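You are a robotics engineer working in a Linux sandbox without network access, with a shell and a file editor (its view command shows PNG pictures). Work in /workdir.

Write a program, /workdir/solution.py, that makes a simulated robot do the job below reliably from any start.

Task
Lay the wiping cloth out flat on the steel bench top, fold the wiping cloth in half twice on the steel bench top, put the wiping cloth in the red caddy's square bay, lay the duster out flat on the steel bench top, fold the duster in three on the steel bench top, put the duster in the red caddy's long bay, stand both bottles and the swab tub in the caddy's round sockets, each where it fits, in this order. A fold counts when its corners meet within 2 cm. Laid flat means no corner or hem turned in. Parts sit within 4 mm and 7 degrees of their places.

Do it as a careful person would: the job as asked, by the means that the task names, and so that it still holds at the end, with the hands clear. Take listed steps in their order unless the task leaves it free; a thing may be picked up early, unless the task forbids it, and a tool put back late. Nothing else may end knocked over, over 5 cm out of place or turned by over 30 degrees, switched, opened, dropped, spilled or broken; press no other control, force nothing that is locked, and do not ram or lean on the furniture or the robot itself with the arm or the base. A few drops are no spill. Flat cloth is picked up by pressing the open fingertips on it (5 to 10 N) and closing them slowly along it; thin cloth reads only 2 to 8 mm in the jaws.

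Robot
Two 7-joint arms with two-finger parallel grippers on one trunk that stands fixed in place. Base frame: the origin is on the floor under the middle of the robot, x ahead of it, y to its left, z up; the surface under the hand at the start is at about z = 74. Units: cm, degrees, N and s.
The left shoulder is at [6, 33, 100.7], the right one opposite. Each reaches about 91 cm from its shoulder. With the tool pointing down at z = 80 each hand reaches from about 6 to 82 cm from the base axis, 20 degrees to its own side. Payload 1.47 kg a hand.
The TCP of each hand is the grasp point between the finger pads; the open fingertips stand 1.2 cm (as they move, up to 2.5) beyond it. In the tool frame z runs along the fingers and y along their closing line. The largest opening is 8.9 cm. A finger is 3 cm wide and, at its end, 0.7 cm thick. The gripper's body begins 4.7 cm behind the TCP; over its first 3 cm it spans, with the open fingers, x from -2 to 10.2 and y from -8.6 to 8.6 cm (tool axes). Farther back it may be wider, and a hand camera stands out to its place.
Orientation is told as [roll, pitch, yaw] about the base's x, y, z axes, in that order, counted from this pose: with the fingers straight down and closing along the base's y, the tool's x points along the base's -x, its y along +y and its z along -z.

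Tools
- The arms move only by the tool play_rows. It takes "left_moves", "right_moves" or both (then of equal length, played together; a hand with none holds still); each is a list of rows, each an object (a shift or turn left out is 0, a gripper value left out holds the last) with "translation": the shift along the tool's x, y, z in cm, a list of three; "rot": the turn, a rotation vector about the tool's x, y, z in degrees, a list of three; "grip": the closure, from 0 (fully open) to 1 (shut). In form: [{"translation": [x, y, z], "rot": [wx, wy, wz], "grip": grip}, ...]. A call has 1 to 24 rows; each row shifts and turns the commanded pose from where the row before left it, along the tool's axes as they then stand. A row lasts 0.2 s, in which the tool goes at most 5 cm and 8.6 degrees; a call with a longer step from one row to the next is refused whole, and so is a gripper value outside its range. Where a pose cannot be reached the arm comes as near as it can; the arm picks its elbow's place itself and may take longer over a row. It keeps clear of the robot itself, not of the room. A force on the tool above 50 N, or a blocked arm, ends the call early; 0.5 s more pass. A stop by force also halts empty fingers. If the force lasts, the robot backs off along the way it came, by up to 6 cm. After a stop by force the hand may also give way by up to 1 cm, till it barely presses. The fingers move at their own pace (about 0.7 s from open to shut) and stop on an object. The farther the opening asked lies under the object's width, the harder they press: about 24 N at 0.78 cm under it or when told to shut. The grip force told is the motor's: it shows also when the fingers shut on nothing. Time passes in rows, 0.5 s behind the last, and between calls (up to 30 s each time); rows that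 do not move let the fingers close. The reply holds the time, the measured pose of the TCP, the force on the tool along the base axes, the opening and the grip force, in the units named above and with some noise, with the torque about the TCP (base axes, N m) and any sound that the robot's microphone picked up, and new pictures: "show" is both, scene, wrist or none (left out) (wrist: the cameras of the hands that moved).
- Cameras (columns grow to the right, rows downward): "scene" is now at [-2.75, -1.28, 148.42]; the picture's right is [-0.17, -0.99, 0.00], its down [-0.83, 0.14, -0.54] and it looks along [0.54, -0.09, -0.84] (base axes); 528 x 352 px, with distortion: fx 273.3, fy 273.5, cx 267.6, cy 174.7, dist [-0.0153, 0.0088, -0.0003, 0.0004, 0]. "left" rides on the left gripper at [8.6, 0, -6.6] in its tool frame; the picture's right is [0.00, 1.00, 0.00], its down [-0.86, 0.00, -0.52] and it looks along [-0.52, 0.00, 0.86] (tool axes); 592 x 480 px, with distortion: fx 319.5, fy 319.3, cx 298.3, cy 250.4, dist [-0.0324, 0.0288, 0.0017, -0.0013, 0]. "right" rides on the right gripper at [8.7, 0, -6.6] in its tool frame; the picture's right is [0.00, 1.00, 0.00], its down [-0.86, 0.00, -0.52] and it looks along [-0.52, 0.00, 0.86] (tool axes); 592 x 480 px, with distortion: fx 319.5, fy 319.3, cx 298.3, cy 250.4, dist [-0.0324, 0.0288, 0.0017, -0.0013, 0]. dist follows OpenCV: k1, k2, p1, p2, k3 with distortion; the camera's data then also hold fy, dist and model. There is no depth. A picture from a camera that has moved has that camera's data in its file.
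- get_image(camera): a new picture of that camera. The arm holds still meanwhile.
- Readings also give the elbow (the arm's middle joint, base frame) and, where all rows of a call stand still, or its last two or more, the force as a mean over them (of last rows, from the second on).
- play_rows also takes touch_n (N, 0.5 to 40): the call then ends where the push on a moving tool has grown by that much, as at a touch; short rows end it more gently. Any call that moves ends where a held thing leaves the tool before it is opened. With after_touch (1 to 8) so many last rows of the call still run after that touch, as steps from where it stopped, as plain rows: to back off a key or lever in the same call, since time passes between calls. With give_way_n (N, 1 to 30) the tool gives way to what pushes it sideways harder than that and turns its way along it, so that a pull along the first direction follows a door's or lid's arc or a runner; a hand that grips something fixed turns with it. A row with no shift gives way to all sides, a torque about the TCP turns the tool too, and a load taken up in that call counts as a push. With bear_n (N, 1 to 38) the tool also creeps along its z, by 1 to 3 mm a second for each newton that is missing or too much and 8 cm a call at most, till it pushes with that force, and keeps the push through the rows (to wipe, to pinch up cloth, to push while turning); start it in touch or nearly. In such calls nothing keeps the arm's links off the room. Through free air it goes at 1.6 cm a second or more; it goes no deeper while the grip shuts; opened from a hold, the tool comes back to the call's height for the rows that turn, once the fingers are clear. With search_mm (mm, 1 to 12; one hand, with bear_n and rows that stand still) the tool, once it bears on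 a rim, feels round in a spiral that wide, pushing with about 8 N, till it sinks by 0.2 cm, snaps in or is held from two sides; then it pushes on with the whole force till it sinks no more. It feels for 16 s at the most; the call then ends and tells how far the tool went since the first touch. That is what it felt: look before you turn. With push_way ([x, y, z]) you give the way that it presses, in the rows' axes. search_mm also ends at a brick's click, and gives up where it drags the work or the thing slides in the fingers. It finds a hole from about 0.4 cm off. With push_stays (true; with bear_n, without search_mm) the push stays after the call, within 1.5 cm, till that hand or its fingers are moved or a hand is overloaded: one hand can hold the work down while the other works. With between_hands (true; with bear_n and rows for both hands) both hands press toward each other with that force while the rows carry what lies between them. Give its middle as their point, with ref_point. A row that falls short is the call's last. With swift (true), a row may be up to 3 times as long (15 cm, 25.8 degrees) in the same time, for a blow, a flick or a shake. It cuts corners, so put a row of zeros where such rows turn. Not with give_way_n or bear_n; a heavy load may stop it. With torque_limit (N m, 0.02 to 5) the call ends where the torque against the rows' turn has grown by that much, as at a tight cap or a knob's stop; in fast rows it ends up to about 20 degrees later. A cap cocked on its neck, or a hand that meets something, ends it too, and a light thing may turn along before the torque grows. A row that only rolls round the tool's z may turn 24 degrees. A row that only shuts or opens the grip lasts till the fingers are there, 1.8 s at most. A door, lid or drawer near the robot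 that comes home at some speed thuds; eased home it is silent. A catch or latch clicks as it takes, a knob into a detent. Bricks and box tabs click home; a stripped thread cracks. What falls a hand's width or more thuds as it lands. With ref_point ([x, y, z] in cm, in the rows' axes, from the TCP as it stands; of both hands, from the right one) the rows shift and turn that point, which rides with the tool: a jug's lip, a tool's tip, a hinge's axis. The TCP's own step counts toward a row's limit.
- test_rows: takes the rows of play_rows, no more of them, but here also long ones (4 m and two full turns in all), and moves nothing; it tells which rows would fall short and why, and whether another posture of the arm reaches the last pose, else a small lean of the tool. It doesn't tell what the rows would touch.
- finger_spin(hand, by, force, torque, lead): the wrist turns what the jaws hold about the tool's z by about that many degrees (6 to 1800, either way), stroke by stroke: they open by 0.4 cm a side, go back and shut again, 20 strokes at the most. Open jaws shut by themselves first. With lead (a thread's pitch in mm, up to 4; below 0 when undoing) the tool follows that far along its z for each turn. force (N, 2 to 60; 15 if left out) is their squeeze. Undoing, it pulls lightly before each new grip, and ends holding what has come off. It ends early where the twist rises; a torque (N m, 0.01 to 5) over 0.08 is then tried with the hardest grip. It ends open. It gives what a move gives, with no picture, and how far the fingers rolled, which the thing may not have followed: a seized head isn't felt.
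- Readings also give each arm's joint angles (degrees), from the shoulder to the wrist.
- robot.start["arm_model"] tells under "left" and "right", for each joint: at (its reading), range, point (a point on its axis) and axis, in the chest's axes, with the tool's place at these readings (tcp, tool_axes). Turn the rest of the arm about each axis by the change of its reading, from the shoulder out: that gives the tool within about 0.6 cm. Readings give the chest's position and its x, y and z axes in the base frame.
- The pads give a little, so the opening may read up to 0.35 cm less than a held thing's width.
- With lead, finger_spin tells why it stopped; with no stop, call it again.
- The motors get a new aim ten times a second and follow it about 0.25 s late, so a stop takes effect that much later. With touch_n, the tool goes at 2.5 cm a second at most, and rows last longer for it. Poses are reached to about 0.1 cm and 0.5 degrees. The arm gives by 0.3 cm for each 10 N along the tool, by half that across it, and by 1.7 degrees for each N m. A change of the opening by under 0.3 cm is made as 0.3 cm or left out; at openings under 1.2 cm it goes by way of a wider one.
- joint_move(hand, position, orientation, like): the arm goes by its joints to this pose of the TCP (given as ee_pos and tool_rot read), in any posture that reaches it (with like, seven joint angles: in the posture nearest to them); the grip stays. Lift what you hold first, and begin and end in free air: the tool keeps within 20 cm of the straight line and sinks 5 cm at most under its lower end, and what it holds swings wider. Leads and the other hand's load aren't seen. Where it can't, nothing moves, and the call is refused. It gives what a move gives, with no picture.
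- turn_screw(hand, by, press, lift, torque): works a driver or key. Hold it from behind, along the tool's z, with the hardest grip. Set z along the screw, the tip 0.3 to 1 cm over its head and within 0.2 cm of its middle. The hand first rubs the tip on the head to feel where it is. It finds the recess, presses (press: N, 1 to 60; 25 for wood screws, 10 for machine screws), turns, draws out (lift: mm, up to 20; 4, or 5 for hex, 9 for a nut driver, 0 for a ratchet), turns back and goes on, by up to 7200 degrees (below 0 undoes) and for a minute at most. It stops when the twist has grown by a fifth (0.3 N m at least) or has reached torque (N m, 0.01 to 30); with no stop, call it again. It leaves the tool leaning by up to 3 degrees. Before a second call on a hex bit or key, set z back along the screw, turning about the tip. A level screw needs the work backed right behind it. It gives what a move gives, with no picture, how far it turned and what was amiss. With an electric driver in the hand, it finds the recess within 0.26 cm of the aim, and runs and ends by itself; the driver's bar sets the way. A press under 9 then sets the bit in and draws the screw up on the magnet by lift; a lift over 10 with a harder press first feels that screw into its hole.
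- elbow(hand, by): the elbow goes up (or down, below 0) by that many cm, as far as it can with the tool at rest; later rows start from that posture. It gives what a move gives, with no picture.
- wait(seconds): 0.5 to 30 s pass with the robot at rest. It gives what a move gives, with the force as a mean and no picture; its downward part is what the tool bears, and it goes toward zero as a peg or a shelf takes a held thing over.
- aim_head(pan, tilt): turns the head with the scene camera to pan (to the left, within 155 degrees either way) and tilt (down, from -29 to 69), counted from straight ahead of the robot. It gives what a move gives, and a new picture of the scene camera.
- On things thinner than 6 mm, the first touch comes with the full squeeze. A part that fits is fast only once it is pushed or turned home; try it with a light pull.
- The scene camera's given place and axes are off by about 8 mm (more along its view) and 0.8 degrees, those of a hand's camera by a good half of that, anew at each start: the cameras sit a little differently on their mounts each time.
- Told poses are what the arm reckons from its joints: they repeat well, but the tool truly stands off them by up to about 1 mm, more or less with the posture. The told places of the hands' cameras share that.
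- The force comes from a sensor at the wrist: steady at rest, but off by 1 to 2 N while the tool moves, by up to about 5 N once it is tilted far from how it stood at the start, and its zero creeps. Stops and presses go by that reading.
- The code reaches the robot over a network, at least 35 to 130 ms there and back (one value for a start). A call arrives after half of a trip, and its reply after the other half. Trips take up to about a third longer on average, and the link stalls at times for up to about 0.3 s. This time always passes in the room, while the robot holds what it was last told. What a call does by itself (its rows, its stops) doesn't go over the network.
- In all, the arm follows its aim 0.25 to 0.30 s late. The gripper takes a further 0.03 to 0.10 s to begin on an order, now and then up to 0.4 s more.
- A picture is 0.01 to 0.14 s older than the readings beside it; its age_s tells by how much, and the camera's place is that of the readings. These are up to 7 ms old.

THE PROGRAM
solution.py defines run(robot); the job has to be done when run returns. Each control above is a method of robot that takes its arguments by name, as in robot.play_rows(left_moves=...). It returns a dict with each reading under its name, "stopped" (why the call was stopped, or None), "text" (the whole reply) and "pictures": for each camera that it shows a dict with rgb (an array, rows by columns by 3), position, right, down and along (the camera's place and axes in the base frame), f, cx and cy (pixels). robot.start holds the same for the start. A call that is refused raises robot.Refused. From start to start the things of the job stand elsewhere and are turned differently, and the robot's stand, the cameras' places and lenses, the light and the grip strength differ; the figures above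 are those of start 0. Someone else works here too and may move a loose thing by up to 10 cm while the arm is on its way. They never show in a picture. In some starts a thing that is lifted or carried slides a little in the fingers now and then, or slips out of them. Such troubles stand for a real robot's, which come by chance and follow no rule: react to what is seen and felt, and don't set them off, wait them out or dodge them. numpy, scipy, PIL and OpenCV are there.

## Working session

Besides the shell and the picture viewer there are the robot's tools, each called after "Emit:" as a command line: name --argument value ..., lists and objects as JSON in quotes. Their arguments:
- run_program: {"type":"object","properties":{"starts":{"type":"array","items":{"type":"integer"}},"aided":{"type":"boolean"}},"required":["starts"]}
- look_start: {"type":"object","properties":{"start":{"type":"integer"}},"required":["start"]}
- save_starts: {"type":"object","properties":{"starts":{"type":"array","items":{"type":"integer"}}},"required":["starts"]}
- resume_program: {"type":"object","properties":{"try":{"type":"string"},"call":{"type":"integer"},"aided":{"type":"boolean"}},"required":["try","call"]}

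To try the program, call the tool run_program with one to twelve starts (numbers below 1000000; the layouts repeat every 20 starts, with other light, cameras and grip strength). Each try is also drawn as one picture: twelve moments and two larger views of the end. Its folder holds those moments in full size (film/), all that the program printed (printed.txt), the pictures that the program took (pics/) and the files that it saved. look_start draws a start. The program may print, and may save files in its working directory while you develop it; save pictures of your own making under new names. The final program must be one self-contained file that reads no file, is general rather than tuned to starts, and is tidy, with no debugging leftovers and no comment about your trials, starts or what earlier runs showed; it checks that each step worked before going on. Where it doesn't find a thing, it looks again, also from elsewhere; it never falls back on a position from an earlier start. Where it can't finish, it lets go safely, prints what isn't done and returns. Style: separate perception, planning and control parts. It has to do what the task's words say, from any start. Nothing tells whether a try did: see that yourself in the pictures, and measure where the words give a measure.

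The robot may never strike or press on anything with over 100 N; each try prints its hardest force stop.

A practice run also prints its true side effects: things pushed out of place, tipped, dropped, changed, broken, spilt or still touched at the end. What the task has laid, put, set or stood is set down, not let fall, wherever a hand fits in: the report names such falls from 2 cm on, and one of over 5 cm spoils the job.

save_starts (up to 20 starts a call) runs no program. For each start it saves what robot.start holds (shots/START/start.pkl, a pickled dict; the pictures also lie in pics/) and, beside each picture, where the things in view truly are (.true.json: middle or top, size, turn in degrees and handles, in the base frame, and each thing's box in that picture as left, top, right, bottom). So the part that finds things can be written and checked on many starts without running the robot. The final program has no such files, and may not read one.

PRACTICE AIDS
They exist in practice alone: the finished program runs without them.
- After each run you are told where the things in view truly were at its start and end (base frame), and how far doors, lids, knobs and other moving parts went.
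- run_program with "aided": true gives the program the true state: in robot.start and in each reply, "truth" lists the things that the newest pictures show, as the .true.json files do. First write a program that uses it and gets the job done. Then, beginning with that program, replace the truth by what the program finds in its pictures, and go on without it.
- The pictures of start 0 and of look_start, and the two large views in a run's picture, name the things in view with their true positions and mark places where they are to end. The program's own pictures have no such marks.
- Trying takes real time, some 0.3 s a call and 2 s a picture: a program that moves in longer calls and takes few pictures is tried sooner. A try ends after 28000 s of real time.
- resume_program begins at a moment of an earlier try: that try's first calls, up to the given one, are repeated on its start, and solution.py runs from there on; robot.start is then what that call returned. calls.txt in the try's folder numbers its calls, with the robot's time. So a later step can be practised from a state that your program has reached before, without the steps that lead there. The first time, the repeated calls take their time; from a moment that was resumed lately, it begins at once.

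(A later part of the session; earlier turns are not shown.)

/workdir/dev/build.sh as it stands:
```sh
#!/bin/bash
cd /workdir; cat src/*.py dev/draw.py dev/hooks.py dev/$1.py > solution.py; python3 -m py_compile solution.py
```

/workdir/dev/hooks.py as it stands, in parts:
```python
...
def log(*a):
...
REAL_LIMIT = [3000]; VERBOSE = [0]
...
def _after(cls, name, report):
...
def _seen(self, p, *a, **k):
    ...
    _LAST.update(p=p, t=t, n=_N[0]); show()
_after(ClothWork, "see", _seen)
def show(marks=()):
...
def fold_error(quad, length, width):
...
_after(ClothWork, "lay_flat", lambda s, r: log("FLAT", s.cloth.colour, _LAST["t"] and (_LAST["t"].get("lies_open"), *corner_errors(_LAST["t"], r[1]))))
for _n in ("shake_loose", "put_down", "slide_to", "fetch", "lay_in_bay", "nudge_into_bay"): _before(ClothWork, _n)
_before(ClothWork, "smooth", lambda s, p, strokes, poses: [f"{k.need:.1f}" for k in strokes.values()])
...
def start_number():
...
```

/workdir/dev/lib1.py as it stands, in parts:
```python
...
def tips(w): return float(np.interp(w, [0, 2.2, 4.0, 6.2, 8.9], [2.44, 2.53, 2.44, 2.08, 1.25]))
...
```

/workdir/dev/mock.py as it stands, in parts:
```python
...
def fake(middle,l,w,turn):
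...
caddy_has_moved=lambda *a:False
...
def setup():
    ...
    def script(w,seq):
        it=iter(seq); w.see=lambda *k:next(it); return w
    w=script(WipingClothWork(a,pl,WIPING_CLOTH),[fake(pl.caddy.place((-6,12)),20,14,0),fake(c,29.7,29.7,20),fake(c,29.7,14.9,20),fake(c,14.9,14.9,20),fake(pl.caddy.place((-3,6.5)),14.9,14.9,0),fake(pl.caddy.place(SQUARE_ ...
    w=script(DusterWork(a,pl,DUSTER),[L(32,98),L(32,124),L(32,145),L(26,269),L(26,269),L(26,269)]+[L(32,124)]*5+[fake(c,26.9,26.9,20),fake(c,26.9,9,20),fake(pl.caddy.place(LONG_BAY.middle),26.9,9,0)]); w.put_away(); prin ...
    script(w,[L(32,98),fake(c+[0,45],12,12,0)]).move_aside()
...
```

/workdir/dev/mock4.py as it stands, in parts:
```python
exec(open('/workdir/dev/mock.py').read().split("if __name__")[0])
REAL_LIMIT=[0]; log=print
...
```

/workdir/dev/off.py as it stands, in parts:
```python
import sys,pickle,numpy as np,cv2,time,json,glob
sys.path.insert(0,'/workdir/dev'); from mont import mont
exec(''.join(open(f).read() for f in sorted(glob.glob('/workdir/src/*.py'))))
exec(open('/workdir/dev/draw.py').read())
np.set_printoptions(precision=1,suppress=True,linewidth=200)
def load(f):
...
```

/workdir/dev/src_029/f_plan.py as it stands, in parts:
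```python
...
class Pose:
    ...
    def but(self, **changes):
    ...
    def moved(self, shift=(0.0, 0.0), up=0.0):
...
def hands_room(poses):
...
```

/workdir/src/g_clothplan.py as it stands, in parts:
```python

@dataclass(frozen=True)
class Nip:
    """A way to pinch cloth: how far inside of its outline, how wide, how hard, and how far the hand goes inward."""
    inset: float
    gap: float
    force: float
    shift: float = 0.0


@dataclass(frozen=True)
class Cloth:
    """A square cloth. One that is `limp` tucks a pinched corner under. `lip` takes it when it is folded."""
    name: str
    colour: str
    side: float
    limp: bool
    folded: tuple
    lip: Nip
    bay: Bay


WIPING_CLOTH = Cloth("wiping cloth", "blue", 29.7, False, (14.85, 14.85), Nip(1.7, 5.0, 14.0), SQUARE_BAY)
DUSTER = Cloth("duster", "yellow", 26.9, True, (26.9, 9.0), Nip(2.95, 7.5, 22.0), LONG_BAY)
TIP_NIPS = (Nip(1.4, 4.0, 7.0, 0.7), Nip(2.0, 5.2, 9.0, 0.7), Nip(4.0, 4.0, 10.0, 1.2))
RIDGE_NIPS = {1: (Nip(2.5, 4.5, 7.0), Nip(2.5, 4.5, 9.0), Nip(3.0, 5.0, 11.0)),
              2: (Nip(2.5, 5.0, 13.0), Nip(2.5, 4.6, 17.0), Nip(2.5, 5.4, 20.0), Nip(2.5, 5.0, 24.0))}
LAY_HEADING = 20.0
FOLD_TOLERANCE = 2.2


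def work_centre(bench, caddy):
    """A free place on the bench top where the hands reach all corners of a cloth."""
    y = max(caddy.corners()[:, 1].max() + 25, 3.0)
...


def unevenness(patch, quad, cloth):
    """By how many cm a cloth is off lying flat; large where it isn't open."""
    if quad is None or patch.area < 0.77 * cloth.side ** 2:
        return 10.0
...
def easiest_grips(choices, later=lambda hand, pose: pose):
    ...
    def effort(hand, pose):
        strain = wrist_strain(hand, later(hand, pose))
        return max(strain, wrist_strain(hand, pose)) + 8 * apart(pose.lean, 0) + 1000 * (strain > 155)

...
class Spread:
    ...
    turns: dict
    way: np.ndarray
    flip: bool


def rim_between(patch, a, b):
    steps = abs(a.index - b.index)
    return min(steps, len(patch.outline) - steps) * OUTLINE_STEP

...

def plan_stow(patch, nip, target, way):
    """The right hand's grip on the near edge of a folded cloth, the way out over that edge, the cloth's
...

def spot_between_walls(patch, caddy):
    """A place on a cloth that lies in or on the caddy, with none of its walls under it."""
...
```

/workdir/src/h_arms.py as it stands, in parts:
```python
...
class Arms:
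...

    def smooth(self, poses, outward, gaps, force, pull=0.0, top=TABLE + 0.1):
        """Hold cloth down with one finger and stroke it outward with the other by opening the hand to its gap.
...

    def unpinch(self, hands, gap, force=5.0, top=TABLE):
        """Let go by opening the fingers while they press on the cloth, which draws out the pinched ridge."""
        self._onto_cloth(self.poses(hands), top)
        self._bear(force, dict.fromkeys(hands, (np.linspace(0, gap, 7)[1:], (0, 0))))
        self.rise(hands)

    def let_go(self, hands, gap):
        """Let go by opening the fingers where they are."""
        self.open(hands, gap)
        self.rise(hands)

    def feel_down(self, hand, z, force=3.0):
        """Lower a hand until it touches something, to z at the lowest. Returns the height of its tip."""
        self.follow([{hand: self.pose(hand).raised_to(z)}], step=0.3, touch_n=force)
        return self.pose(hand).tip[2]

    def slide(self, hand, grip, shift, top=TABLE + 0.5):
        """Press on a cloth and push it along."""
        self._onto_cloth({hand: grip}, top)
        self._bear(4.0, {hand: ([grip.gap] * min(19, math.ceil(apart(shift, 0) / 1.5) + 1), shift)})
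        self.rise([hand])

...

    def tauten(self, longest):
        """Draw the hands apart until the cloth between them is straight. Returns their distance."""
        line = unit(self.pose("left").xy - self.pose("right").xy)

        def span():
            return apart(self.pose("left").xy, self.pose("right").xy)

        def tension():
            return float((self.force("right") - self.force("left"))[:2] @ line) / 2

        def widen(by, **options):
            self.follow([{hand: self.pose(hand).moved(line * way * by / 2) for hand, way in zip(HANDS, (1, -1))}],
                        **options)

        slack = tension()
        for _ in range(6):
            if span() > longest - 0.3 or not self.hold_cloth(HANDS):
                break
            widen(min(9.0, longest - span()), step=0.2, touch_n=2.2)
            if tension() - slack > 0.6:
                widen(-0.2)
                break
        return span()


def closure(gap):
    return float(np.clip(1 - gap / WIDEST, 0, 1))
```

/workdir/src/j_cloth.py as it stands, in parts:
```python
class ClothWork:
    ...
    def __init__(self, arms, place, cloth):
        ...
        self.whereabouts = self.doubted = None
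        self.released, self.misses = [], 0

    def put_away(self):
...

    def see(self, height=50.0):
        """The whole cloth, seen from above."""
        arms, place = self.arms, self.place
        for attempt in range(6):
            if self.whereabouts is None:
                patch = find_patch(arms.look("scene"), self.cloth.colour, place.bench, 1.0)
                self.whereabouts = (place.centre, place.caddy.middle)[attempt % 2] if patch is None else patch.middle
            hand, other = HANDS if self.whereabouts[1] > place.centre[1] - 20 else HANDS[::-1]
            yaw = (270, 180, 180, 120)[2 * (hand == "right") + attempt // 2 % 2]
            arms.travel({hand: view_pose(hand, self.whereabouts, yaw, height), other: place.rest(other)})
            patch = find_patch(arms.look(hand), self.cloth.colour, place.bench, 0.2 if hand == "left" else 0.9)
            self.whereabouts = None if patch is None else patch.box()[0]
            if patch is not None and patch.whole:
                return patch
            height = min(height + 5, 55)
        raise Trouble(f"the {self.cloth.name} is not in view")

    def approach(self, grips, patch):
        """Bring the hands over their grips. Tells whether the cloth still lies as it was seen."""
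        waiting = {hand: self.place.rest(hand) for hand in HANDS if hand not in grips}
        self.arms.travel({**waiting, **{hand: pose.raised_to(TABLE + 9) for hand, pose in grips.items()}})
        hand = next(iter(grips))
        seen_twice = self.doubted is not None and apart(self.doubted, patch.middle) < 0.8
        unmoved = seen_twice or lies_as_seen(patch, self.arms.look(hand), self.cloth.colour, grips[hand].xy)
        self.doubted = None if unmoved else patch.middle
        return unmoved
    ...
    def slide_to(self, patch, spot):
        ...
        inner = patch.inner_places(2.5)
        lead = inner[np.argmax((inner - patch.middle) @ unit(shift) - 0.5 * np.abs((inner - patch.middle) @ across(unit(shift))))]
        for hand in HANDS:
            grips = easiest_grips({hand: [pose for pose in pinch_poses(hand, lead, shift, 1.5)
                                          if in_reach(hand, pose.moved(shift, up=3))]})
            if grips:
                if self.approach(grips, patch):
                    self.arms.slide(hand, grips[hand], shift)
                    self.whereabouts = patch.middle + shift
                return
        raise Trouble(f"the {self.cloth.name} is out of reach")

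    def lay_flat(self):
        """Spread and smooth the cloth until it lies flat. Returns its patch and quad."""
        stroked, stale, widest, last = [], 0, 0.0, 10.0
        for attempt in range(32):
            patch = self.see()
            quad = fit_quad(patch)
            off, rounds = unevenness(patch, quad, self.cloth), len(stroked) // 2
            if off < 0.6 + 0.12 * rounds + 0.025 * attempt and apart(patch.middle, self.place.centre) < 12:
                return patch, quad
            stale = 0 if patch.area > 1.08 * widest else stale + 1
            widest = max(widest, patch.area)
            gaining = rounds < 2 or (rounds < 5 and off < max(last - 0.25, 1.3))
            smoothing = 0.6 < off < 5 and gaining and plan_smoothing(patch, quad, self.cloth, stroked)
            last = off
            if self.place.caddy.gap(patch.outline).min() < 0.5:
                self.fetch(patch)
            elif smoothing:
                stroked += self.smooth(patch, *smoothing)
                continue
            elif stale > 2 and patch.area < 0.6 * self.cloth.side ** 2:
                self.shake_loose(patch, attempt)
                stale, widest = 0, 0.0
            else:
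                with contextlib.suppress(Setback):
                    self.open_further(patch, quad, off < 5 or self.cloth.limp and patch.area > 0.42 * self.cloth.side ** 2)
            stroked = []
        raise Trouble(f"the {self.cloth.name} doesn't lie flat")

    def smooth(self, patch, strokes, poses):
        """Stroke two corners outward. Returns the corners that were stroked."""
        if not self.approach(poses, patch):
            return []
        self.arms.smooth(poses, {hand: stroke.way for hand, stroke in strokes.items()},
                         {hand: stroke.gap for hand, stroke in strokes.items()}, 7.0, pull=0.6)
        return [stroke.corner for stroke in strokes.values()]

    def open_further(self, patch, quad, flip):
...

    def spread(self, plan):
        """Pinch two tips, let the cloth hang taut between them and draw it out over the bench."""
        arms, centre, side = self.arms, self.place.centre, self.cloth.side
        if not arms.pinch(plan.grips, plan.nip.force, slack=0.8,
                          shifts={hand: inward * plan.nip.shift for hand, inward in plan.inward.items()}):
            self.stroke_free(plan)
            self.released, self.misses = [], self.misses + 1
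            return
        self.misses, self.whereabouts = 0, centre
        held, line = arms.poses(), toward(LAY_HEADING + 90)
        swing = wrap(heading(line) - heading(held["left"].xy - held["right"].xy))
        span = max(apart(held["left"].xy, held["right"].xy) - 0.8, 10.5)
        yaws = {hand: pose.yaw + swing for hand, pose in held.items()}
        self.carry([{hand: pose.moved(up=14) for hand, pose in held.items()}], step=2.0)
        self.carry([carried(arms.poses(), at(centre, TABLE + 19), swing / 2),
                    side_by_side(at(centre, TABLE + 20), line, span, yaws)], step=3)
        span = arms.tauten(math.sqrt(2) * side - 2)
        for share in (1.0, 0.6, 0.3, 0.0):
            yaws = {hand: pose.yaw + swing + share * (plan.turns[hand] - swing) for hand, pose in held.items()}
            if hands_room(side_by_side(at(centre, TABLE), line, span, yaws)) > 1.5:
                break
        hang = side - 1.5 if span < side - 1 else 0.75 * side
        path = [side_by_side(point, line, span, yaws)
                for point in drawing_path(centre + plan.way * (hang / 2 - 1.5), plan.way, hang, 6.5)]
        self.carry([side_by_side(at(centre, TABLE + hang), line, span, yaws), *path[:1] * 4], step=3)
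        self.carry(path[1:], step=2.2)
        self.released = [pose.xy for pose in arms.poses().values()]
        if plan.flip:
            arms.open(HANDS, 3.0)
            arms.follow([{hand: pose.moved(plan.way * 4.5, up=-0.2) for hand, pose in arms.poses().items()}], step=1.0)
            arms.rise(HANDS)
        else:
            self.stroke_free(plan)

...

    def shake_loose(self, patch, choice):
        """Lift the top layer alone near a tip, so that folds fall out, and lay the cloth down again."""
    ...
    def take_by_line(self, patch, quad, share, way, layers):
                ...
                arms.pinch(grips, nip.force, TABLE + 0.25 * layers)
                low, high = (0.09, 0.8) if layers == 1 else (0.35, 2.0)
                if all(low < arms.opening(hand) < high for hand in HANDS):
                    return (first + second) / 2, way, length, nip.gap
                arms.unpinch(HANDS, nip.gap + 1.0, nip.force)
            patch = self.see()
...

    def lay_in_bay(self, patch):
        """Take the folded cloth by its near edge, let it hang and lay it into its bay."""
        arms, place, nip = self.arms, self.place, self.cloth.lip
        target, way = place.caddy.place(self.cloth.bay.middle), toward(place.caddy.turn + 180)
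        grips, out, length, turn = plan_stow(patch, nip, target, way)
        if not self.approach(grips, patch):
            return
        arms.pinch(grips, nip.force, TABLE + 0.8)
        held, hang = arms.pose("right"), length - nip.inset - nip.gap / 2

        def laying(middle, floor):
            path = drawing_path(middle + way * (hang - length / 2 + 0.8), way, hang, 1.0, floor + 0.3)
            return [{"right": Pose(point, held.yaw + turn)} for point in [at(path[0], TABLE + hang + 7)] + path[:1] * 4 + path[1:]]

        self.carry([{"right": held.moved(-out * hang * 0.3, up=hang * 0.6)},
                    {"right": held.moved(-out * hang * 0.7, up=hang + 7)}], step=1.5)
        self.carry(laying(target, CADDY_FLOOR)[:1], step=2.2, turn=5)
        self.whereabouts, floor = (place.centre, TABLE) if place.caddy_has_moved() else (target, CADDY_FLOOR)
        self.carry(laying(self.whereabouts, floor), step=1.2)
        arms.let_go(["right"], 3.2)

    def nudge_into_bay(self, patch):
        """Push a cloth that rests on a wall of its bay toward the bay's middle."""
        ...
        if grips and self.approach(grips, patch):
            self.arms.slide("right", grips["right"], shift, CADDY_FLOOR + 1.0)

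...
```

```bash
cd /workdir && cp -r src dev/src_031 && python3 - <<'E'
p='src/g_clothplan.py'; s=open(p).read()
def sub(a,b,new):
    global s
    i=s.index(a); j=s.index(b,i) if b else len(s); s=s[:i]+new+s[j:]
sub('@dataclass(frozen=True)\nclass Nip','def work_centre','''@dataclass(frozen=True)
class Nip:
    """A way to pinch cloth: how far inside of its outline, how wide, how hard, how far the hand goes inward
    as it shuts, and by how much it leans so that the outer finger is the lower one."""
    inset: float
    gap: float
    force: float
    shift: float = 0.0
    tilt: float = 0.0


@dataclass(frozen=True)
class Cloth:
    """A square cloth, its size when folded, and the nip that then takes it by an edge."""
    name: str
    colour: str
    side: float
    folded: tuple
    lip: Nip
    bay: Bay


WIPING_CLOTH = Cloth("wiping cloth", "blue", 29.7, (14.85, 14.85), Nip(1.0, 4.0, 8.0, 2.0, 6.0), SQUARE_BAY)
DUSTER = Cloth("duster", "yellow", 26.9, (26.9, 9.0), Nip(1.0, 4.0, 8.0, 2.0, 6.0), LONG_BAY)
TIP_NIPS = (Nip(1.4, 4.0, 8.0, 0.7), Nip(1.8, 5.0, 10.0, 0.7), Nip(2.2, 5.6, 13.0, 0.7))
RIDGE_NIPS = {1: (Nip(2.5, 4.5, 8.0), Nip(3.2, 4.5, 10.0), Nip(2.8, 5.2, 12.0)),
              2: (Nip(2.5, 4.6, 17.0), Nip(2.5, 5.0, 20.0), Nip(2.2, 5.4, 24.0), Nip(2.8, 5.0, 22.0))}
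LAY_HEADING = 20.0
FOLD_TOLERANCE = 2.2


''')
sub('def plan_stow','def spot_between_walls','''def plan_stow(quad, cloth, caddy):
    """Grips on the near edge of a folded cloth, the way out over that edge, and the length that hangs from them.

    A wide edge is taken by both hands, a narrow one by the right hand."""
    nip, target, way = cloth.lip, caddy.place(cloth.bay.middle), toward(caddy.turn + 180)
    first, second, out, length = fold_line(quad, 1.0, toward(LAY_HEADING + 180))
    line, edge = unit(second - first), (first + second) / 2
    spots = by_side(first + 2.5 * line, second - 2.5 * line) if cloth.folded[1] > 13 else {"right": edge}
    hang, swing = length - nip.inset - nip.gap / 2, wrap(heading(way) - heading(out))

    def there(hand, pose, along=0.0, up=0.0):
        side = (pose.xy - edge) @ across(out)
        return Pose(at(target + along * way + side * across(way), TABLE + up), pose.yaw + swing,
                    apart(pose.lean, 0) * toward(heading(pose.lean) + swing))

    def reaching(hand, poses):
        return [pose for pose in poses if in_reach(hand, there(hand, pose, -length / 2, hang + 4))] or poses

    grips = easiest_grips({hand: reaching(hand, [pose.but(lean=pose.lean - nip.tilt * out) for pose in
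                                                 pinch_poses(hand, spot - nip.inset * out, out, nip.gap)])
                           for hand, spot in spots.items()}, there)
    if grips is None:
        raise Setback(f"the folded {cloth.name} is out of reach")
    return grips, out, hang


def path_into_bay(caddy, cloth, hang):
    """Points along which a hanging cloth first touches the far wall of its bay and is then drawn in over it."""
    middle, way = caddy.place(cloth.bay.middle), toward(caddy.turn + 180)
    start, end = middle - way * (cloth.bay.half[0] + 1.2), middle + way * (hang - cloth.folded[0] / 2 + 0.3)
    return [at(start - 1.5 * way, RIM + hang + 3.0), at(start, RIM + hang - 0.3),
            at(end - 2.5 * way, CADDY_FLOOR + 2.0), at(end, CADDY_FLOOR + 1.0)]


def peeling_stroke(patch):
    """For a cloth that lies folded corner to corner: a place on the upper corner and a shift that bares the lower one."""
    size, corners = cv2.minEnclosingTriangle(patch.outline.astype(np.float32)[:, None])
    apex, a, b = max((np.roll(corners[:, 0], k, 0) for k in range(3)), key=lambda three: apart(three[1], three[2]))
    if patch.area < 0.8 * size:
        return None
    inward = unit((a + b) / 2 - apex)
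    tip = patch.outline[np.argmin(patch.outline @ inward)]
    return tip + 3.0 * inward, 9.0 * inward


''')
open(p,'w').write(s)

p='src/h_arms.py'; s=open(p).read()
sub('    def unpinch(','    def let_go','''    def unpinch(self, hands, gap, force=5.0, top=TABLE):
        """Let go by opening the fingers while they press on the cloth, which draws out the pinched ridge."""
        self._onto_cloth(self.poses(hands), top)
        self._bear(force, dict.fromkeys(hands, (np.linspace(0, gap, 7)[1:], (0, 0))))
        self.rise(hands)

    def unpinch_tips(self, outward):
        """Let go of pinched tips. The inner fingers draw the cloth back from them, so that they can't tip over
        and tuck under, and then take out the slack."""
        self._onto_cloth(self.poses(outward), TABLE + 0.1)
        self._bear(5.0, *({hand: (gaps, shift * way) for hand, way in outward.items()}
                          for gaps, shift in ((np.linspace(0, 4.0, 7)[1:], -2.0), ([4.0] * 3, -2.0), ([4.0] * 6, 6.3))))
        self.rise(outward)

    def sweep_free(self, hands, shift):
        """Let go of a pinched ridge and brush it over."""
        self.open(hands, 3.0)
        self.follow([{hand: pose.moved(shift, up=-0.2) for hand, pose in self.poses(hands).items()}], step=1.0)
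        self.rise(hands)

''')
s=s.replace('''    def slide(self, hand, grip, shift, top=TABLE + 0.5):''','''    def slide(self, hand, grip, shift, force=4.0, top=TABLE + 0.5):''').replace('''self._bear(4.0, {hand: ([grip.gap]''','''self._bear(force, {hand: ([grip.gap]''')
sub('    def tauten(','def closure','''    def tauten(self, longest):
        """Draw the hands apart until the cloth between them is straight, or else to `longest`. Returns their distance."""
        line = unit(self.pose("left").xy - self.pose("right").xy)

        def span():
            return apart(self.pose("left").xy, self.pose("right").xy)

        def tension():
            return float((self.force("right") - self.force("left"))[:2] @ line) / 2

        def widen(by, **options):
            self.follow([{hand: self.pose(hand).moved(line * way * by / 2) for hand, way in zip(HANDS, (1, -1))}],
                        **options)

        slack = tension()
        for _ in range(6):
            if span() > longest - 0.3 or not self.hold_cloth(HANDS):
                break
            widen(min(9.0, longest - span()), step=0.2, touch_n=2.2)
            if tension() - slack > 0.6:
                widen(-0.2)
                break
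        return span()


''')
open(p,'w').write(s)

p='src/j_cloth.py'; s=open(p).read()
sub('    def see(self','    def approach','''    def see(self, height=50.0):
        """The whole cloth, seen from above."""
        arms, place = self.arms, self.place
        for attempt in range(6):
            if self.whereabouts is None:
                patch = find_patch(arms.look("scene"), self.cloth.colour, place.bench, 1.0)
                self.whereabouts = (place.centre, place.caddy.middle)[attempt % 2] if patch is None else patch.middle
            hand, other = HANDS if self.whereabouts[1] > place.centre[1] - 20 else HANDS[::-1]
            yaw = (270, 180, 180, 120)[2 * (hand == "right") + attempt // 2 % 2]
            arms.travel({hand: view_pose(hand, self.whereabouts, yaw, height), other: place.rest(other)})
            patch = find_patch(arms.look(hand), self.cloth.colour, place.bench, 0.2 if hand == "left" else 0.9)
            self.whereabouts = None if patch is None else patch.box()[0]
            if patch is not None and patch.whole:
                return patch
            height = min(height + 5, 55)
        raise Trouble(f"the {self.cloth.name} is not in view")

    def see_from_right(self, patch):
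        """The cloth as the right hand sees it from the other side, where a raised corner can't pass for a flat one."""
        arms = self.arms
        arms.travel({"left": self.place.rest("left"), "right": view_pose("right", patch.middle, 90, 50.0)})
        other = find_patch(arms.look("right"), self.cloth.colour, self.place.bench)
        return other if other is not None and other.whole else patch

''')
sub('    def lay_flat(','    def smooth(self','''    def lay_flat(self):
        """Spread and smooth the cloth until it lies flat. Returns its patch and quad."""
        cloth, stroked, stale, widest, last = self.cloth, [], 0, 0.0, 10.0
        for attempt in range(36):
            patch, rounds = self.see(), len(stroked) // 2
            tolerance = 0.62 + 0.08 * rounds + 0.02 * attempt
            if unevenness(patch, cloth) < tolerance:
                other = self.see_from_right(patch)
                if unevenness(other, cloth) >= tolerance:
                    patch = other
                elif apart(patch.middle, self.place.centre) < 12:
                    return patch, fit_quad(patch)
            off, quad = unevenness(patch, cloth), fit_quad(patch)
            stale = 0 if patch.area > 1.08 * widest else stale + 1
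            widest = max(widest, patch.area)
            gaining = rounds < 2 or (rounds < 6 and off < max(last - 0.25, 1.3))
            smoothing = tolerance <= off < 6 and gaining and plan_smoothing(patch, quad, cloth, stroked)
            doubled = 0.38 < patch.area / cloth.side ** 2 < 0.56 and not self.peeled and peeling_stroke(patch)
            last, self.peeled = off, bool(doubled)
            if self.place.caddy.gap(patch.outline).min() < 0.5:
                self.fetch(patch)
            elif smoothing:
                stroked += self.smooth(patch, *smoothing)
                continue
            elif doubled:
                self.push(patch, *doubled, 2.5)
            elif stale > 3 and patch.area < 0.6 * cloth.side ** 2:
                self.shake_loose(patch, attempt)
                stale, widest = 0, 0.0
            else:
                with contextlib.suppress(Setback):
                    self.open_further(patch, quad, flip=bool(stroked))
            stroked = []
        raise Trouble(f"the {cloth.name} doesn't lie flat")

''')
sub('        lead = inner[','    def lay_flat','''        lead = inner[np.argmax((inner - patch.middle) @ unit(shift) - 0.5 * np.abs((inner - patch.middle) @ across(unit(shift))))]
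        if self.push(patch, lead, shift, 4.0):
            self.whereabouts = patch.middle + shift

    def push(self, patch, spot, shift, force):
        """Press on a spot of the cloth and push it along. Tells whether that was done."""
        for hand in HANDS:
            grips = easiest_grips({hand: [pose for pose in pinch_poses(hand, spot, shift, 1.5)
                                          if in_reach(hand, pose.moved(shift, up=3))]})
            if grips:
                if not self.approach(grips, patch):
                    return False
                self.arms.slide(hand, grips[hand], shift, force)
                return True
        raise Trouble(f"the {self.cloth.name} is out of reach")

''')
s=s.replace('self.released, self.misses = [], 0\n','self.released, self.misses, self.peeled = [], 0, False\n')
sub('    def spread(','    def shake_loose','''    def spread(self, plan):
        """Pinch two tips, let the cloth hang between them and draw it out over the bench."""
        arms, centre, side = self.arms, self.place.centre, self.cloth.side
        if not arms.pinch(plan.grips, plan.nip.force, slack=0.8,
                          shifts={hand: inward * plan.nip.shift for hand, inward in plan.inward.items()}):
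            arms.unpinch_tips(plan.outward(arms.poses()))
            self.misses += 1
            return
        self.misses, self.whereabouts = 0, centre
        held, line = arms.poses(), toward(LAY_HEADING + 90)
        swing = wrap(heading(line) - heading(held["left"].xy - held["right"].xy))
        span = np.clip(apart(held["left"].xy, held["right"].xy) - 0.8, 10.5, side - 3)
        yaws = {hand: pose.yaw + swing for hand, pose in held.items()}
        self.carry([{hand: pose.moved(up=14) for hand, pose in held.items()},
                    carried(held, at(centre, TABLE + 19), swing / 2),
                    side_by_side(at(centre, TABLE + 20), line, span, yaws)], step=2.6)
        span = arms.tauten(side - 4.2)
        for share in (1.0, 0.6, 0.3, 0.0):
            yaws = {hand: pose.yaw + swing + share * (plan.turns[hand] - swing) for hand, pose in held.items()}
            if hands_room(side_by_side(at(centre, TABLE), line, span, yaws)) > 1.5:
                break
        hang = side - 1.5
        path = [side_by_side(point, line, span, yaws)
                for point in drawing_path(centre + plan.way * (hang / 2 - 1.5), plan.way, hang, 6.5)]
        self.carry([side_by_side(at(centre, TABLE + hang), line, span, yaws), *path[:1] * 4], step=3)
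        self.carry(path[1:], step=2.2)
        self.released = [pose.xy for pose in arms.poses().values()]
        if plan.flip:
            arms.sweep_free(HANDS, 4.5 * plan.way)
        else:
            arms.unpinch_tips(plan.outward(arms.poses()))

''')
sub('                low, high =','                arms.unpinch(HANDS, nip.gap + 1.0','''                least = {"left": 0.35, "right": 0.27} if layers == 2 else dict.fromkeys(HANDS, 0.09)
                most = 0.8 if layers == 1 and nip is RIDGE_NIPS[1][0] else 2.0
                if all(least[hand] < arms.opening(hand) < most for hand in HANDS):
                    return (first + second) / 2, way, length, nip.gap
''')
sub('    def lay_in_bay','    def nudge_into_bay','''    def lay_in_bay(self, patch):
        """Take the folded cloth by its near edge, let it hang and lay it into its bay."""
        arms, place, nip = self.arms, self.place, self.cloth.lip
        grips, out, hang = plan_stow(fit_quad(patch), self.cloth, place.caddy)
        if not self.approach(grips, patch):
            return
        if not arms.pinch(grips, nip.force, TABLE + 0.7, dict.fromkeys(grips, -nip.shift * out)):
            return arms.let_go(list(grips), 3.0)
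        held, way = arms.poses(grips), toward(place.caddy.turn + 180)
        middle, swing = np.mean([pose.xy for pose in held.values()], axis=0), wrap(heading(way) - heading(out))
        path = path_into_bay(place.caddy, self.cloth, hang)
        self.carry([carried(held, at(middle - 0.3 * hang * out, TABLE + 0.6 * hang)),
                    carried(held, at(middle - 0.7 * hang * out, path[0][2]))], step=1.5)
        self.carry([carried(held, path[0], swing)], step=2.0, turn=4)
        self.whereabouts = place.caddy.place(self.cloth.bay.middle)
        if place.caddy_has_moved():
            path, self.whereabouts = drawing_path(place.centre + way * hang / 2, way, hang, 4.0, TABLE + 0.3), place.centre
        self.carry([carried(held, point, swing) for point in path[:1] * 4 + path[1:]], step=1.2)
        arms.let_go(list(grips), 3.0)

''')
s=s.replace('shift, CADDY_FLOOR + 1.0)','shift, top=CADDY_FLOOR + 1.0)')
open(p,'w').write(s)

p='src/g_clothplan.py'; s=open(p).read()
s=s.replace('''def unevenness(patch, quad, cloth):
    """By how many cm a cloth is off lying flat; large where it isn't open."""
    if quad is None or patch.area < 0.77''','''def unevenness(patch, cloth):
    """By how many cm a cloth is off lying flat; large where it isn't open."""
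    quad = fit_quad(patch)
    if quad is None or patch.area < 0.74''')
s=s.replace('''    way: np.ndarray
    flip: bool
''','''    way: np.ndarray
    flip: bool

    def outward(self, poses):
        """The ways in which the pinched tips point when the hands stand like this."""
        return {hand: toward(heading(-self.inward[hand]) + pose.yaw - self.grips[hand].yaw) for hand, pose in poses.items()}
''')
open(p,'w').write(s)
E
python3 - <<'E'
p='/workdir/dev/hooks.py'; s=open(p).read()
s=s.replace('_after(ClothWork, "see", _seen)','_after(ClothWork, "see", _seen); _after(ClothWork, "see_from_right", _seen)')
s=s.replace('("shake_loose", "put_down", "slide_to",','("shake_loose", "put_down", "push",')
open(p,'w').write(s)
E
cat > dev/n5.py <<'E'
REAL_LIMIT[0] = 1500
LIPS = {"blue": [Nip(1.0, 4.0, 8.0, 2.0, 6.0), Nip(1.7, 5.0, 14.0, 0.0, 3.0), Nip(0.6, 3.6, 12.0, 0.6, 8.0)],
        "yellow": [Nip(1.0, 4.0, 8.0, 2.0, 6.0), Nip(1.7, 5.0, 18.0, 0.0, 2.0), Nip(1.5, 5.0, 14.0, 1.2, 8.0)]}
def practise(w, patch, lips, times):
    arms, place = w.arms, w.place; cls = type(place); moved = cls.caddy_has_moved
    for k in range(times + 1):
        w.cloth = replace(w.cloth, lip=lips[k % len(lips)]); log("LIP", w.cloth.lip, "bench" if k < times else "bay")
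        if k < times: place.caddy_has_moved = lambda: True
        w.lay_in_bay(patch)
        if k < times: del place.caddy_has_moved
        patch = w.see(44.0); quad = fit_quad(patch); err = fold_error(quad, *w.cloth.folded)
        if k == times: w.is_in_bay(patch)
        if quad is None or err > 4.5: raise Setback("spoilt")
def main(robot):
    n = start_number() % 12
    arms = Arms(robot); _A[0] = arms; place = Workplace(arms); place.survey()
    ContainerWork(arms, place).clear_the_way()
    w, other = WipingClothWork(arms, place, WIPING_CLOTH), DusterWork(arms, place, DUSTER)
    other.move_aside()
    lips = LIPS["blue"][n % 3:] + LIPS["blue"][:n % 3]
    for _ in range(2):
        try: return practise(w, w.fold(*w.lay_flat()), lips, n // 3 % 2 + 1)
        except Setback:
            if arms.readings["time"] > 330: return
E
bash dev/build.sh n5; sed -n '/__main__/,$p' dev/mock.py | head -8 >/dev/null; python3 - <<'E'
p='/workdir/dev/mock.py'; s=open(p).read()
s=s.replace("it=iter(seq); w.see=lambda *k:next(it); return w","it=iter(seq); w.see=lambda *k:next(it); w.see_from_right=lambda p:p; return w")
s=s.replace("[L(32,98),L(32,124),L(32,145),L(26,269),L(26,269),L(26,269)]","[L(32,98),L(32,124),L(21,146),L(21,146),L(32,145),L(26,269),L(26,269),L(26,269)]")
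open(p,'w').write(s)
E
python3 dev/mock.py 2>&1 | cut -c1-300
```

```text
[47.7  3. ] [ 45.2 -41.1]
blue 120.89999999999998
duster 506.50000000000017
dict_values([array([ 73.2, -51.1]), array([ 73.2, -35.1]), array([ 71.2, -24.6])])
seated 624.6000000000006
[((10, 28, 'slant'), 21), ((10, 28, 'turn+slant'), 15), ((26, 0, 'slant'), 7), ((26, 0, 'turn+slant'), 29), ((26, 20, 'slant'), 12), ((26, 20, 'turn+slant'), 24), ((35, -8, 'slant'), 12), ((35, -8, 'turn+slant'), 24), ((44, 5, 'none'), 8), ((44, 5, 'slant'), 9), ((44, 5, 'turn+slant'), 19)]
True
```

```bash
cd /workdir && cat > dev/mockh.py <<'E'
import os,sys
exec(open('/workdir/dev/mock.py').read().split("if __name__")[0])
os.makedirs('/tmp/mk_start3',exist_ok=True); os.chdir('/tmp/mk_start3')
exec(open('/workdir/dev/hooks.py').read()); exec(open(f'/workdir/dev/{sys.argv[1]}.py').read())
L=lambda s,n:load(f'/workdir/runs/029_start{s}/dbg/{n:04d}.pkl')[0]
def script(w,seq):
    it=iter(seq)
    def see(*k):
        p=next(it); w.arms.look('left'); _seen(w,p); return p
    w.see=see; w.see_from_right=lambda p:p; return w
exec(open(sys.argv[2]).read() if len(sys.argv)>2 else '')
E
cat > /tmp/t1.py <<'E'
r,a,pl=setup(); c=pl.centre
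w=script(WipingClothWork(a,pl,WIPING_CLOTH),[L(32,98),L(21,146),L(21,146)]+[L(32,124)]*5+[fake(c,29.7,29.7,20),fake(c,29.7,14.9,20),fake(c,14.9,14.9,20),fake(c,14.9,14.9,0),fake(pl.caddy.place(SQUARE_BAY.middle),14.9,14.9,0)])
practise(w,w.fold(*w.lay_flat()),LIPS['blue'],1)
print(open('log.txt').read()[-700:])
for k,l in pickle.load(open('/workdir/dev/layouts.pkl','rb')).items():
    b=l['bench']; B=Bench(b[0]-35,b[0]+35,b[1]-64,b[1]+64); cad=Caddy(l['caddy'],0.,np.array([15.8,16.2])); c=work_centre(B,cad)
    for cl in (WIPING_CLOTH,DUSTER):
        g,out,hang=plan_stow(fit_quad(fake(c,cl.folded[0],cl.folded[1]-.1,20)),cl,cad); sw=wrap(180-heading(out))
        P=[carried(g,p,sw) for p in path_into_bay(cad,cl,hang)]
        print(k,{h:(round(p.yaw),p.lean) for h,p in g.items()},[[int(apart(within_reach(h,p).lean,p.lean)) for h,p in q.items()] for q in P], round(min(hands_room({h:within_reach(h,p) for h,p in q.items()}) for q in P),1) if len(g)>1 else '',end=' ')
    print()
E
python3 dev/mockh.py n5 /tmp/t1.py 2>&1 | sed 's/array//g' | cut -c1-260
```

```text
8 r=2 SEE blue area 0.25 open None top None sides [14.9 14.9 14.9 14.9] dents [0.  0.1 0.  0. ] wav 0.0 skew 0.0 
[167] t=318 r=2 JUDGE 0.06
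[167] t=318 r=2 LIP Nip(inset=1.7, gap=5.0, force=14.0, shift=0.0, tilt=3.0) bay
[167] t=318 r=2 > lay_in_bay
[168] t=319 r=2    ! 
[169] t=320 r=2    ! 
[171] t=322 r=2    ! 
[174] t=326 r=2    ! 
[174] t=326 r=2 pinched (14.0,) [0.4, 0.4]
[175] t=329 r=2    ! 
[176] t=333 r=2    ! 
[178] t=339 r=2    ! 
[179] t=339 r=2    ! 
[180] t=340 r=2    ! 
[181] t=342 r=2    ! 
[182] t=342 r=2 SEE blue area 0.25 open None top None sides [14.9 14.9 14.9 14.9] dents [0.1 0.  0.  0. ] wav 0.0 skew 0.0 
[182] t=342 r=2 JUDGE 0.06
[182] t=342 r=2 IN BAY [-1.8 -1.8]

Traceback (most recent call last):
  File "/workdir/dev/mockh.py", line 11, in <module>
    exec(open(sys.argv[2]).read() if len(sys.argv)>2 else '')
    ~~~~^^^^^^^^^^^^^^^^^^^^^^^^^^^^^^^^^^^^^^^^^^^^^^^^^^^^^
  File "<string>", line 8, in <module>
  File "<string>", line 1092, in plan_stow
Setback: the folded wiping cloth is out of reach
```

```bash
cd /workdir && python3 - <<'E'
import pickle,glob
d=pickle.load(open(sorted(glob.glob('shots/*/start.pkl'))[0],'rb'))
for j in d['arm_model']['left']['joints'] if isinstance(d['arm_model']['left'],dict) and 'joints' in d['arm_model']['left'] else [d['arm_model']['left']]: print(j)
E
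cat dev/kin.py | head -40
```

```text
{'at': [27.68, -5.28, 2.14, 114.93, 0.23, 70.34, -150.4], 'range': [[-175.0, 175.0], [-116.0, 118.0], [-175.0, 175.0], [-3.0, 181.0], [-175.0, 175.0], [-95.0, 178.0], [-175.0, 175.0]], 'point': [[6.0, 33.0, 0.0], [6.0, 33.0, 0.0], [3.61, 34.25, 29.18], [8.15, 31.65, 29.66], [38.4, 14.33, 25.44], [38.4, 14.33, 25.44], [45.0, 10.56, 15.74]], 'axis': [[0.0, 0.0, -1.0], [0.4645, 0.8855, 0.0], [0.0815, -0.0428, -0.9958], [0.4972, 0.8676, 0.0034], [-0.8176, 0.4673, 0.3364], [0.496, 0.8683, -0.0004], [0.0001, 0.0003, 1.0]], 'slides': [False, False, False, False, False, False, False], 'tcp': [45.0, 10.55, 0.76], 'tool_axes': [[-1.0, 0.0025, 0.0001], [0.0025, 1.0, -0.0003], [-0.0001, -0.0003, -1.0]]}
import numpy as np, pickle
from scipy.spatial.transform import Rotation as Rot
class Kin:
    def __init__(s, m, chest):
        s.at=np.radians(m['at']); s.lim=np.radians(m['range']); s.p=np.array(m['point'])+chest; s.a=np.array(m['axis']); s.a/=np.linalg.norm(s.a,axis=1)[:,None]
        s.tcp=np.array(m['tcp'])+chest; s.R=np.array(m['tool_axes']).T
    def fk(s,q):
        R=np.eye(3); t=np.zeros(3); P=[];A=[]
        for i in range(7):
            P.append(R@s.p[i]+t); A.append(R@s.a[i])
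            Ri=Rot.from_rotvec(s.a[i]*(q[i]-s.at[i])).as_matrix()
            t=R@(s.p[i]-Ri@s.p[i])+t; R=R@Ri
        return R@s.tcp+t, R@s.R, np.array(P), np.array(A)
    def ik(s,p,R,q=None):
        q=s.at.copy() if q is None else q.copy()
        for _ in range(80):
            x,X,P,A=s.fk(q); e=np.r_[p-x,30*Rot.from_matrix(R@X.T).as_rotvec()]
            if np.linalg.norm(e)<.05: break
            J=np.r_[np.cross(A,x-P).T,30*A.T]
            dq=J.T@np.linalg.solve(J@J.T+4*np.eye(6),e); dq*=min(1,.3/np.abs(dq).max())
            q=np.clip(q+dq,s.lim[:,0],s.lim[:,1])
        return q,np.linalg.norm(e)
if __name__=='__main__':
    st=pickle.load(open('shots/0/start.pkl','rb'))
    k=Kin(st['arm_model']['left'],np.array(st['chest position']))
    D=np.diag([-1.,1,-1])
    x,X,P,A=k.fk(k.at); print(P, x)
    print('links',np.linalg.norm(P[3]-P[0]),np.linalg.norm(P[4]-P[3]),np.linalg.norm(P[6]-P[4]),np.linalg.norm(x-P[6]))
    for tilt in [0,15,30,45,60]:
      for z in [76.5,85,95,105,115,125]:
        R=Rot.from_euler('y',-tilt,degrees=True).as_matrix()@D
        ok=[r for r in range(10,100,2) if k.ik(np.array([6+r,33,z]),R)[1]<.2]
        print(tilt,z,min(ok),max(ok))
```

```bash
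cd /workdir && sed -i 's/1000 \* (strain > 155)/1000 * (strain > 163)/' src/g_clothplan.py && bash dev/build.sh n5 && python3 dev/mockh.py n5 /tmp/t1.py 2>&1 | sed 's/array//g' | cut -c1-260 | tail -20
```

```text
0 {'left': (290, ([ 9.7, -9.2])), 'right': (110, ([5.6, 2.1]))} [[6, 0], [2, 0], [0, 0], [0, 0]] 2.0 0 {'right': (110, ([5.6, 2.1]))} [[0], [0], [0], [0]]  
1 {'left': (290, ([ 7.7, -3.6])), 'right': (110, ([3.6, 7.7]))} [[0, 0], [0, 0], [0, 0], [0, 2]] 1.8 1 {'right': (290, ([5.6, 2.1]))} [[0], [0], [0], [3]]  
2 {'left': (290, ([ 7.7, -3.6])), 'right': (110, ([3.6, 7.7]))} [[0, 0], [0, 0], [0, 0], [0, 0]] 2.0 2 {'right': (290, ([5.6, 2.1]))} [[0], [0], [0], [0]]  
3 {'left': (290, ([ 7.7, -3.6])), 'right': (110, ([3.6, 7.7]))} [[0, 0], [0, 0], [0, 0], [0, 4]] 2.0 3 {'right': (290, ([5.6, 2.1]))} [[0], [0], [0], [0]]  
4 {'left': (290, ([ 7.7, -3.6])), 'right': (110, ([3.6, 7.7]))} [[1, 0], [0, 0], [0, 0], [0, 2]] 2.0 4 {'right': (290, ([5.6, 2.1]))} [[0], [0], [0], [0]]  
5 {'left': (290, ([ 7.7, -3.6])), 'right': (110, ([3.6, 7.7]))} [[0, 0], [0, 0], [0, 0], [0, 2]] 1.8 5 {'right': (290, ([5.6, 2.1]))} [[0], [0], [0], [3]]  
6 {'left': (290, ([ 9.7, -9.2])), 'right': (110, ([5.6, 2.1]))} [[3, 0], [0, 0], [0, 0], [0, 0]] 2.0 6 {'right': (290, ([5.6, 2.1]))} [[0], [0], [0], [0]]  
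7 {'left': (290, ([ 7.7, -3.6])), 'right': (110, ([3.6, 7.7]))} [[0, 0], [0, 0], [0, 0], [0, 4]] 2.0 7 {'right': (290, ([5.6, 2.1]))} [[0], [0], [0], [0]]  
8 {'left': (290, ([ 7.7, -3.6])), 'right': (110, ([3.6, 7.7]))} [[0, 0], [0, 0], [0, 0], [0, 4]] 2.0 8 {'right': (290, ([5.6, 2.1]))} [[0], [0], [0], [0]]  
9 {'left': (290, ([ 7.7, -3.6])), 'right': (110, ([3.6, 7.7]))} [[0, 0], [0, 0], [0, 0], [0, 2]] 1.8 9 {'right': (290, ([5.6, 2.1]))} [[0], [0], [0], [3]]  
10 {'left': (290, ([ 7.7, -3.6])), 'right': (110, ([3.6, 7.7]))} [[0, 0], [0, 0], [0, 0], [0, 0]] 2.0 10 {'right': (290, ([5.6, 2.1]))} [[0], [0], [0], [0]]  
11 {'left': (290, ([ 7.7, -3.6])), 'right': (110, ([3.6, 7.7]))} [[5, 0], [2, 0], [0, 0], [0, 0]] 2.0 11 {'right': (290, ([5.6, 2.1]))} [[3], [0], [0], [0]]  
12 {'left': (290, ([ 9.7, -9.2])), 'right': (110, ([5.6, 2.1]))} [[3, 0], [0, 0], [0, 0], [0, 0]] 2.0 12 {'right': (290, ([5.6, 2.1]))} [[0], [0], [0], [0]]  
13 {'left': (290, ([ 7.7, -3.6])), 'right': (110, ([3.6, 7.7]))} [[0, 0], [0, 0], [0, 0], [0, 2]] 1.8 13 {'right': (290, ([5.6, 2.1]))} [[0], [0], [0], [3]]  
14 {'left': (290, ([ 7.7, -3.6])), 'right': (110, ([3.6, 7.7]))} [[0, 0], [0, 0], [0, 0], [0, 4]] 2.0 14 {'right': (290, ([5.6, 2.1]))} [[0], [0], [0], [0]]  
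15 {'left': (290, ([ 7.7, -3.6])), 'right': (110, ([3.6, 7.7]))} [[0, 0], [0, 0], [0, 0], [0, 0]] 2.0 15 {'right': (290, ([5.6, 2.1]))} [[0], [0], [0], [0]]  
16 {'left': (290, ([ 7.7, -3.6])), 'right': (110, ([3.6, 7.7]))} [[0, 0], [0, 0], [0, 0], [0, 0]] 2.0 16 {'right': (290, ([5.6, 2.1]))} [[0], [0], [0], [0]]  
17 {'left': (290, ([ 7.7, -3.6])), 'right': (110, ([3.6, 7.7]))} [[0, 0], [0, 0], [0, 0], [0, 0]] 2.0 17 {'right': (290, ([5.6, 2.1]))} [[0], [0], [0], [0]]  
18 {'left': (290, ([ 7.7, -3.6])), 'right': (110, ([3.6, 7.7]))} [[24, 0], [20, 0], [2, 0], [0, 0]] 2.0 18 {'right': (110, ([5.6, 2.1]))} [[0], [0], [0], [0]]  
19 {'left': (290, ([ 9.7, -9.2])), 'right': (110, ([5.6, 2.1]))} [[3, 0], [0, 0], [0, 0], [0, 0]] 2.0 19 {'right': (290, ([5.6, 2.1]))} [[0], [0], [0], [0]]  
```

```bash
cd /workdir && python3 - <<'E'
p='src/g_clothplan.py'; s=open(p).read()
s=s.replace('''        return [pose for pose in poses if in_reach(hand, there(hand, pose, -length / 2, hang + 4))] or poses
''','''        highest = [there(hand, pose, -length / 2, hang + 4) for pose in poses]
        lacking = [apart(within_reach(hand, pose).lean, pose.lean) for pose in highest]
        return [pose for pose, lean in zip(poses, lacking) if lean <= min(lacking) + 3]
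''')
open(p,'w').write(s)
E
bash dev/build.sh n5 && python3 dev/mockh.py n5 /tmp/t1.py 2>&1 | sed 's/array//g' | cut -c1-260 | tail -20 | sed -n '1p;12p;19p'
```

```text
0 {'left': (290, ([ 9.7, -9.2])), 'right': (110, ([5.6, 2.1]))} [[6, 0], [2, 0], [0, 0], [0, 0]] 2.0 0 {'right': (110, ([5.6, 2.1]))} [[0], [0], [0], [0]]  
11 {'left': (290, ([ 7.7, -3.6])), 'right': (110, ([3.6, 7.7]))} [[5, 0], [2, 0], [0, 0], [0, 0]] 2.0 11 {'right': (290, ([5.6, 2.1]))} [[3], [0], [0], [0]]  
18 {'left': (290, ([ 12.5, -16.7])), 'right': (110, ([5.6, 2.1]))} [[11, 0], [10, 0], [0, 0], [0, 0]] 3.9 18 {'right': (110, ([5.6, 2.1]))} [[0], [0], [0], [0]]  
```

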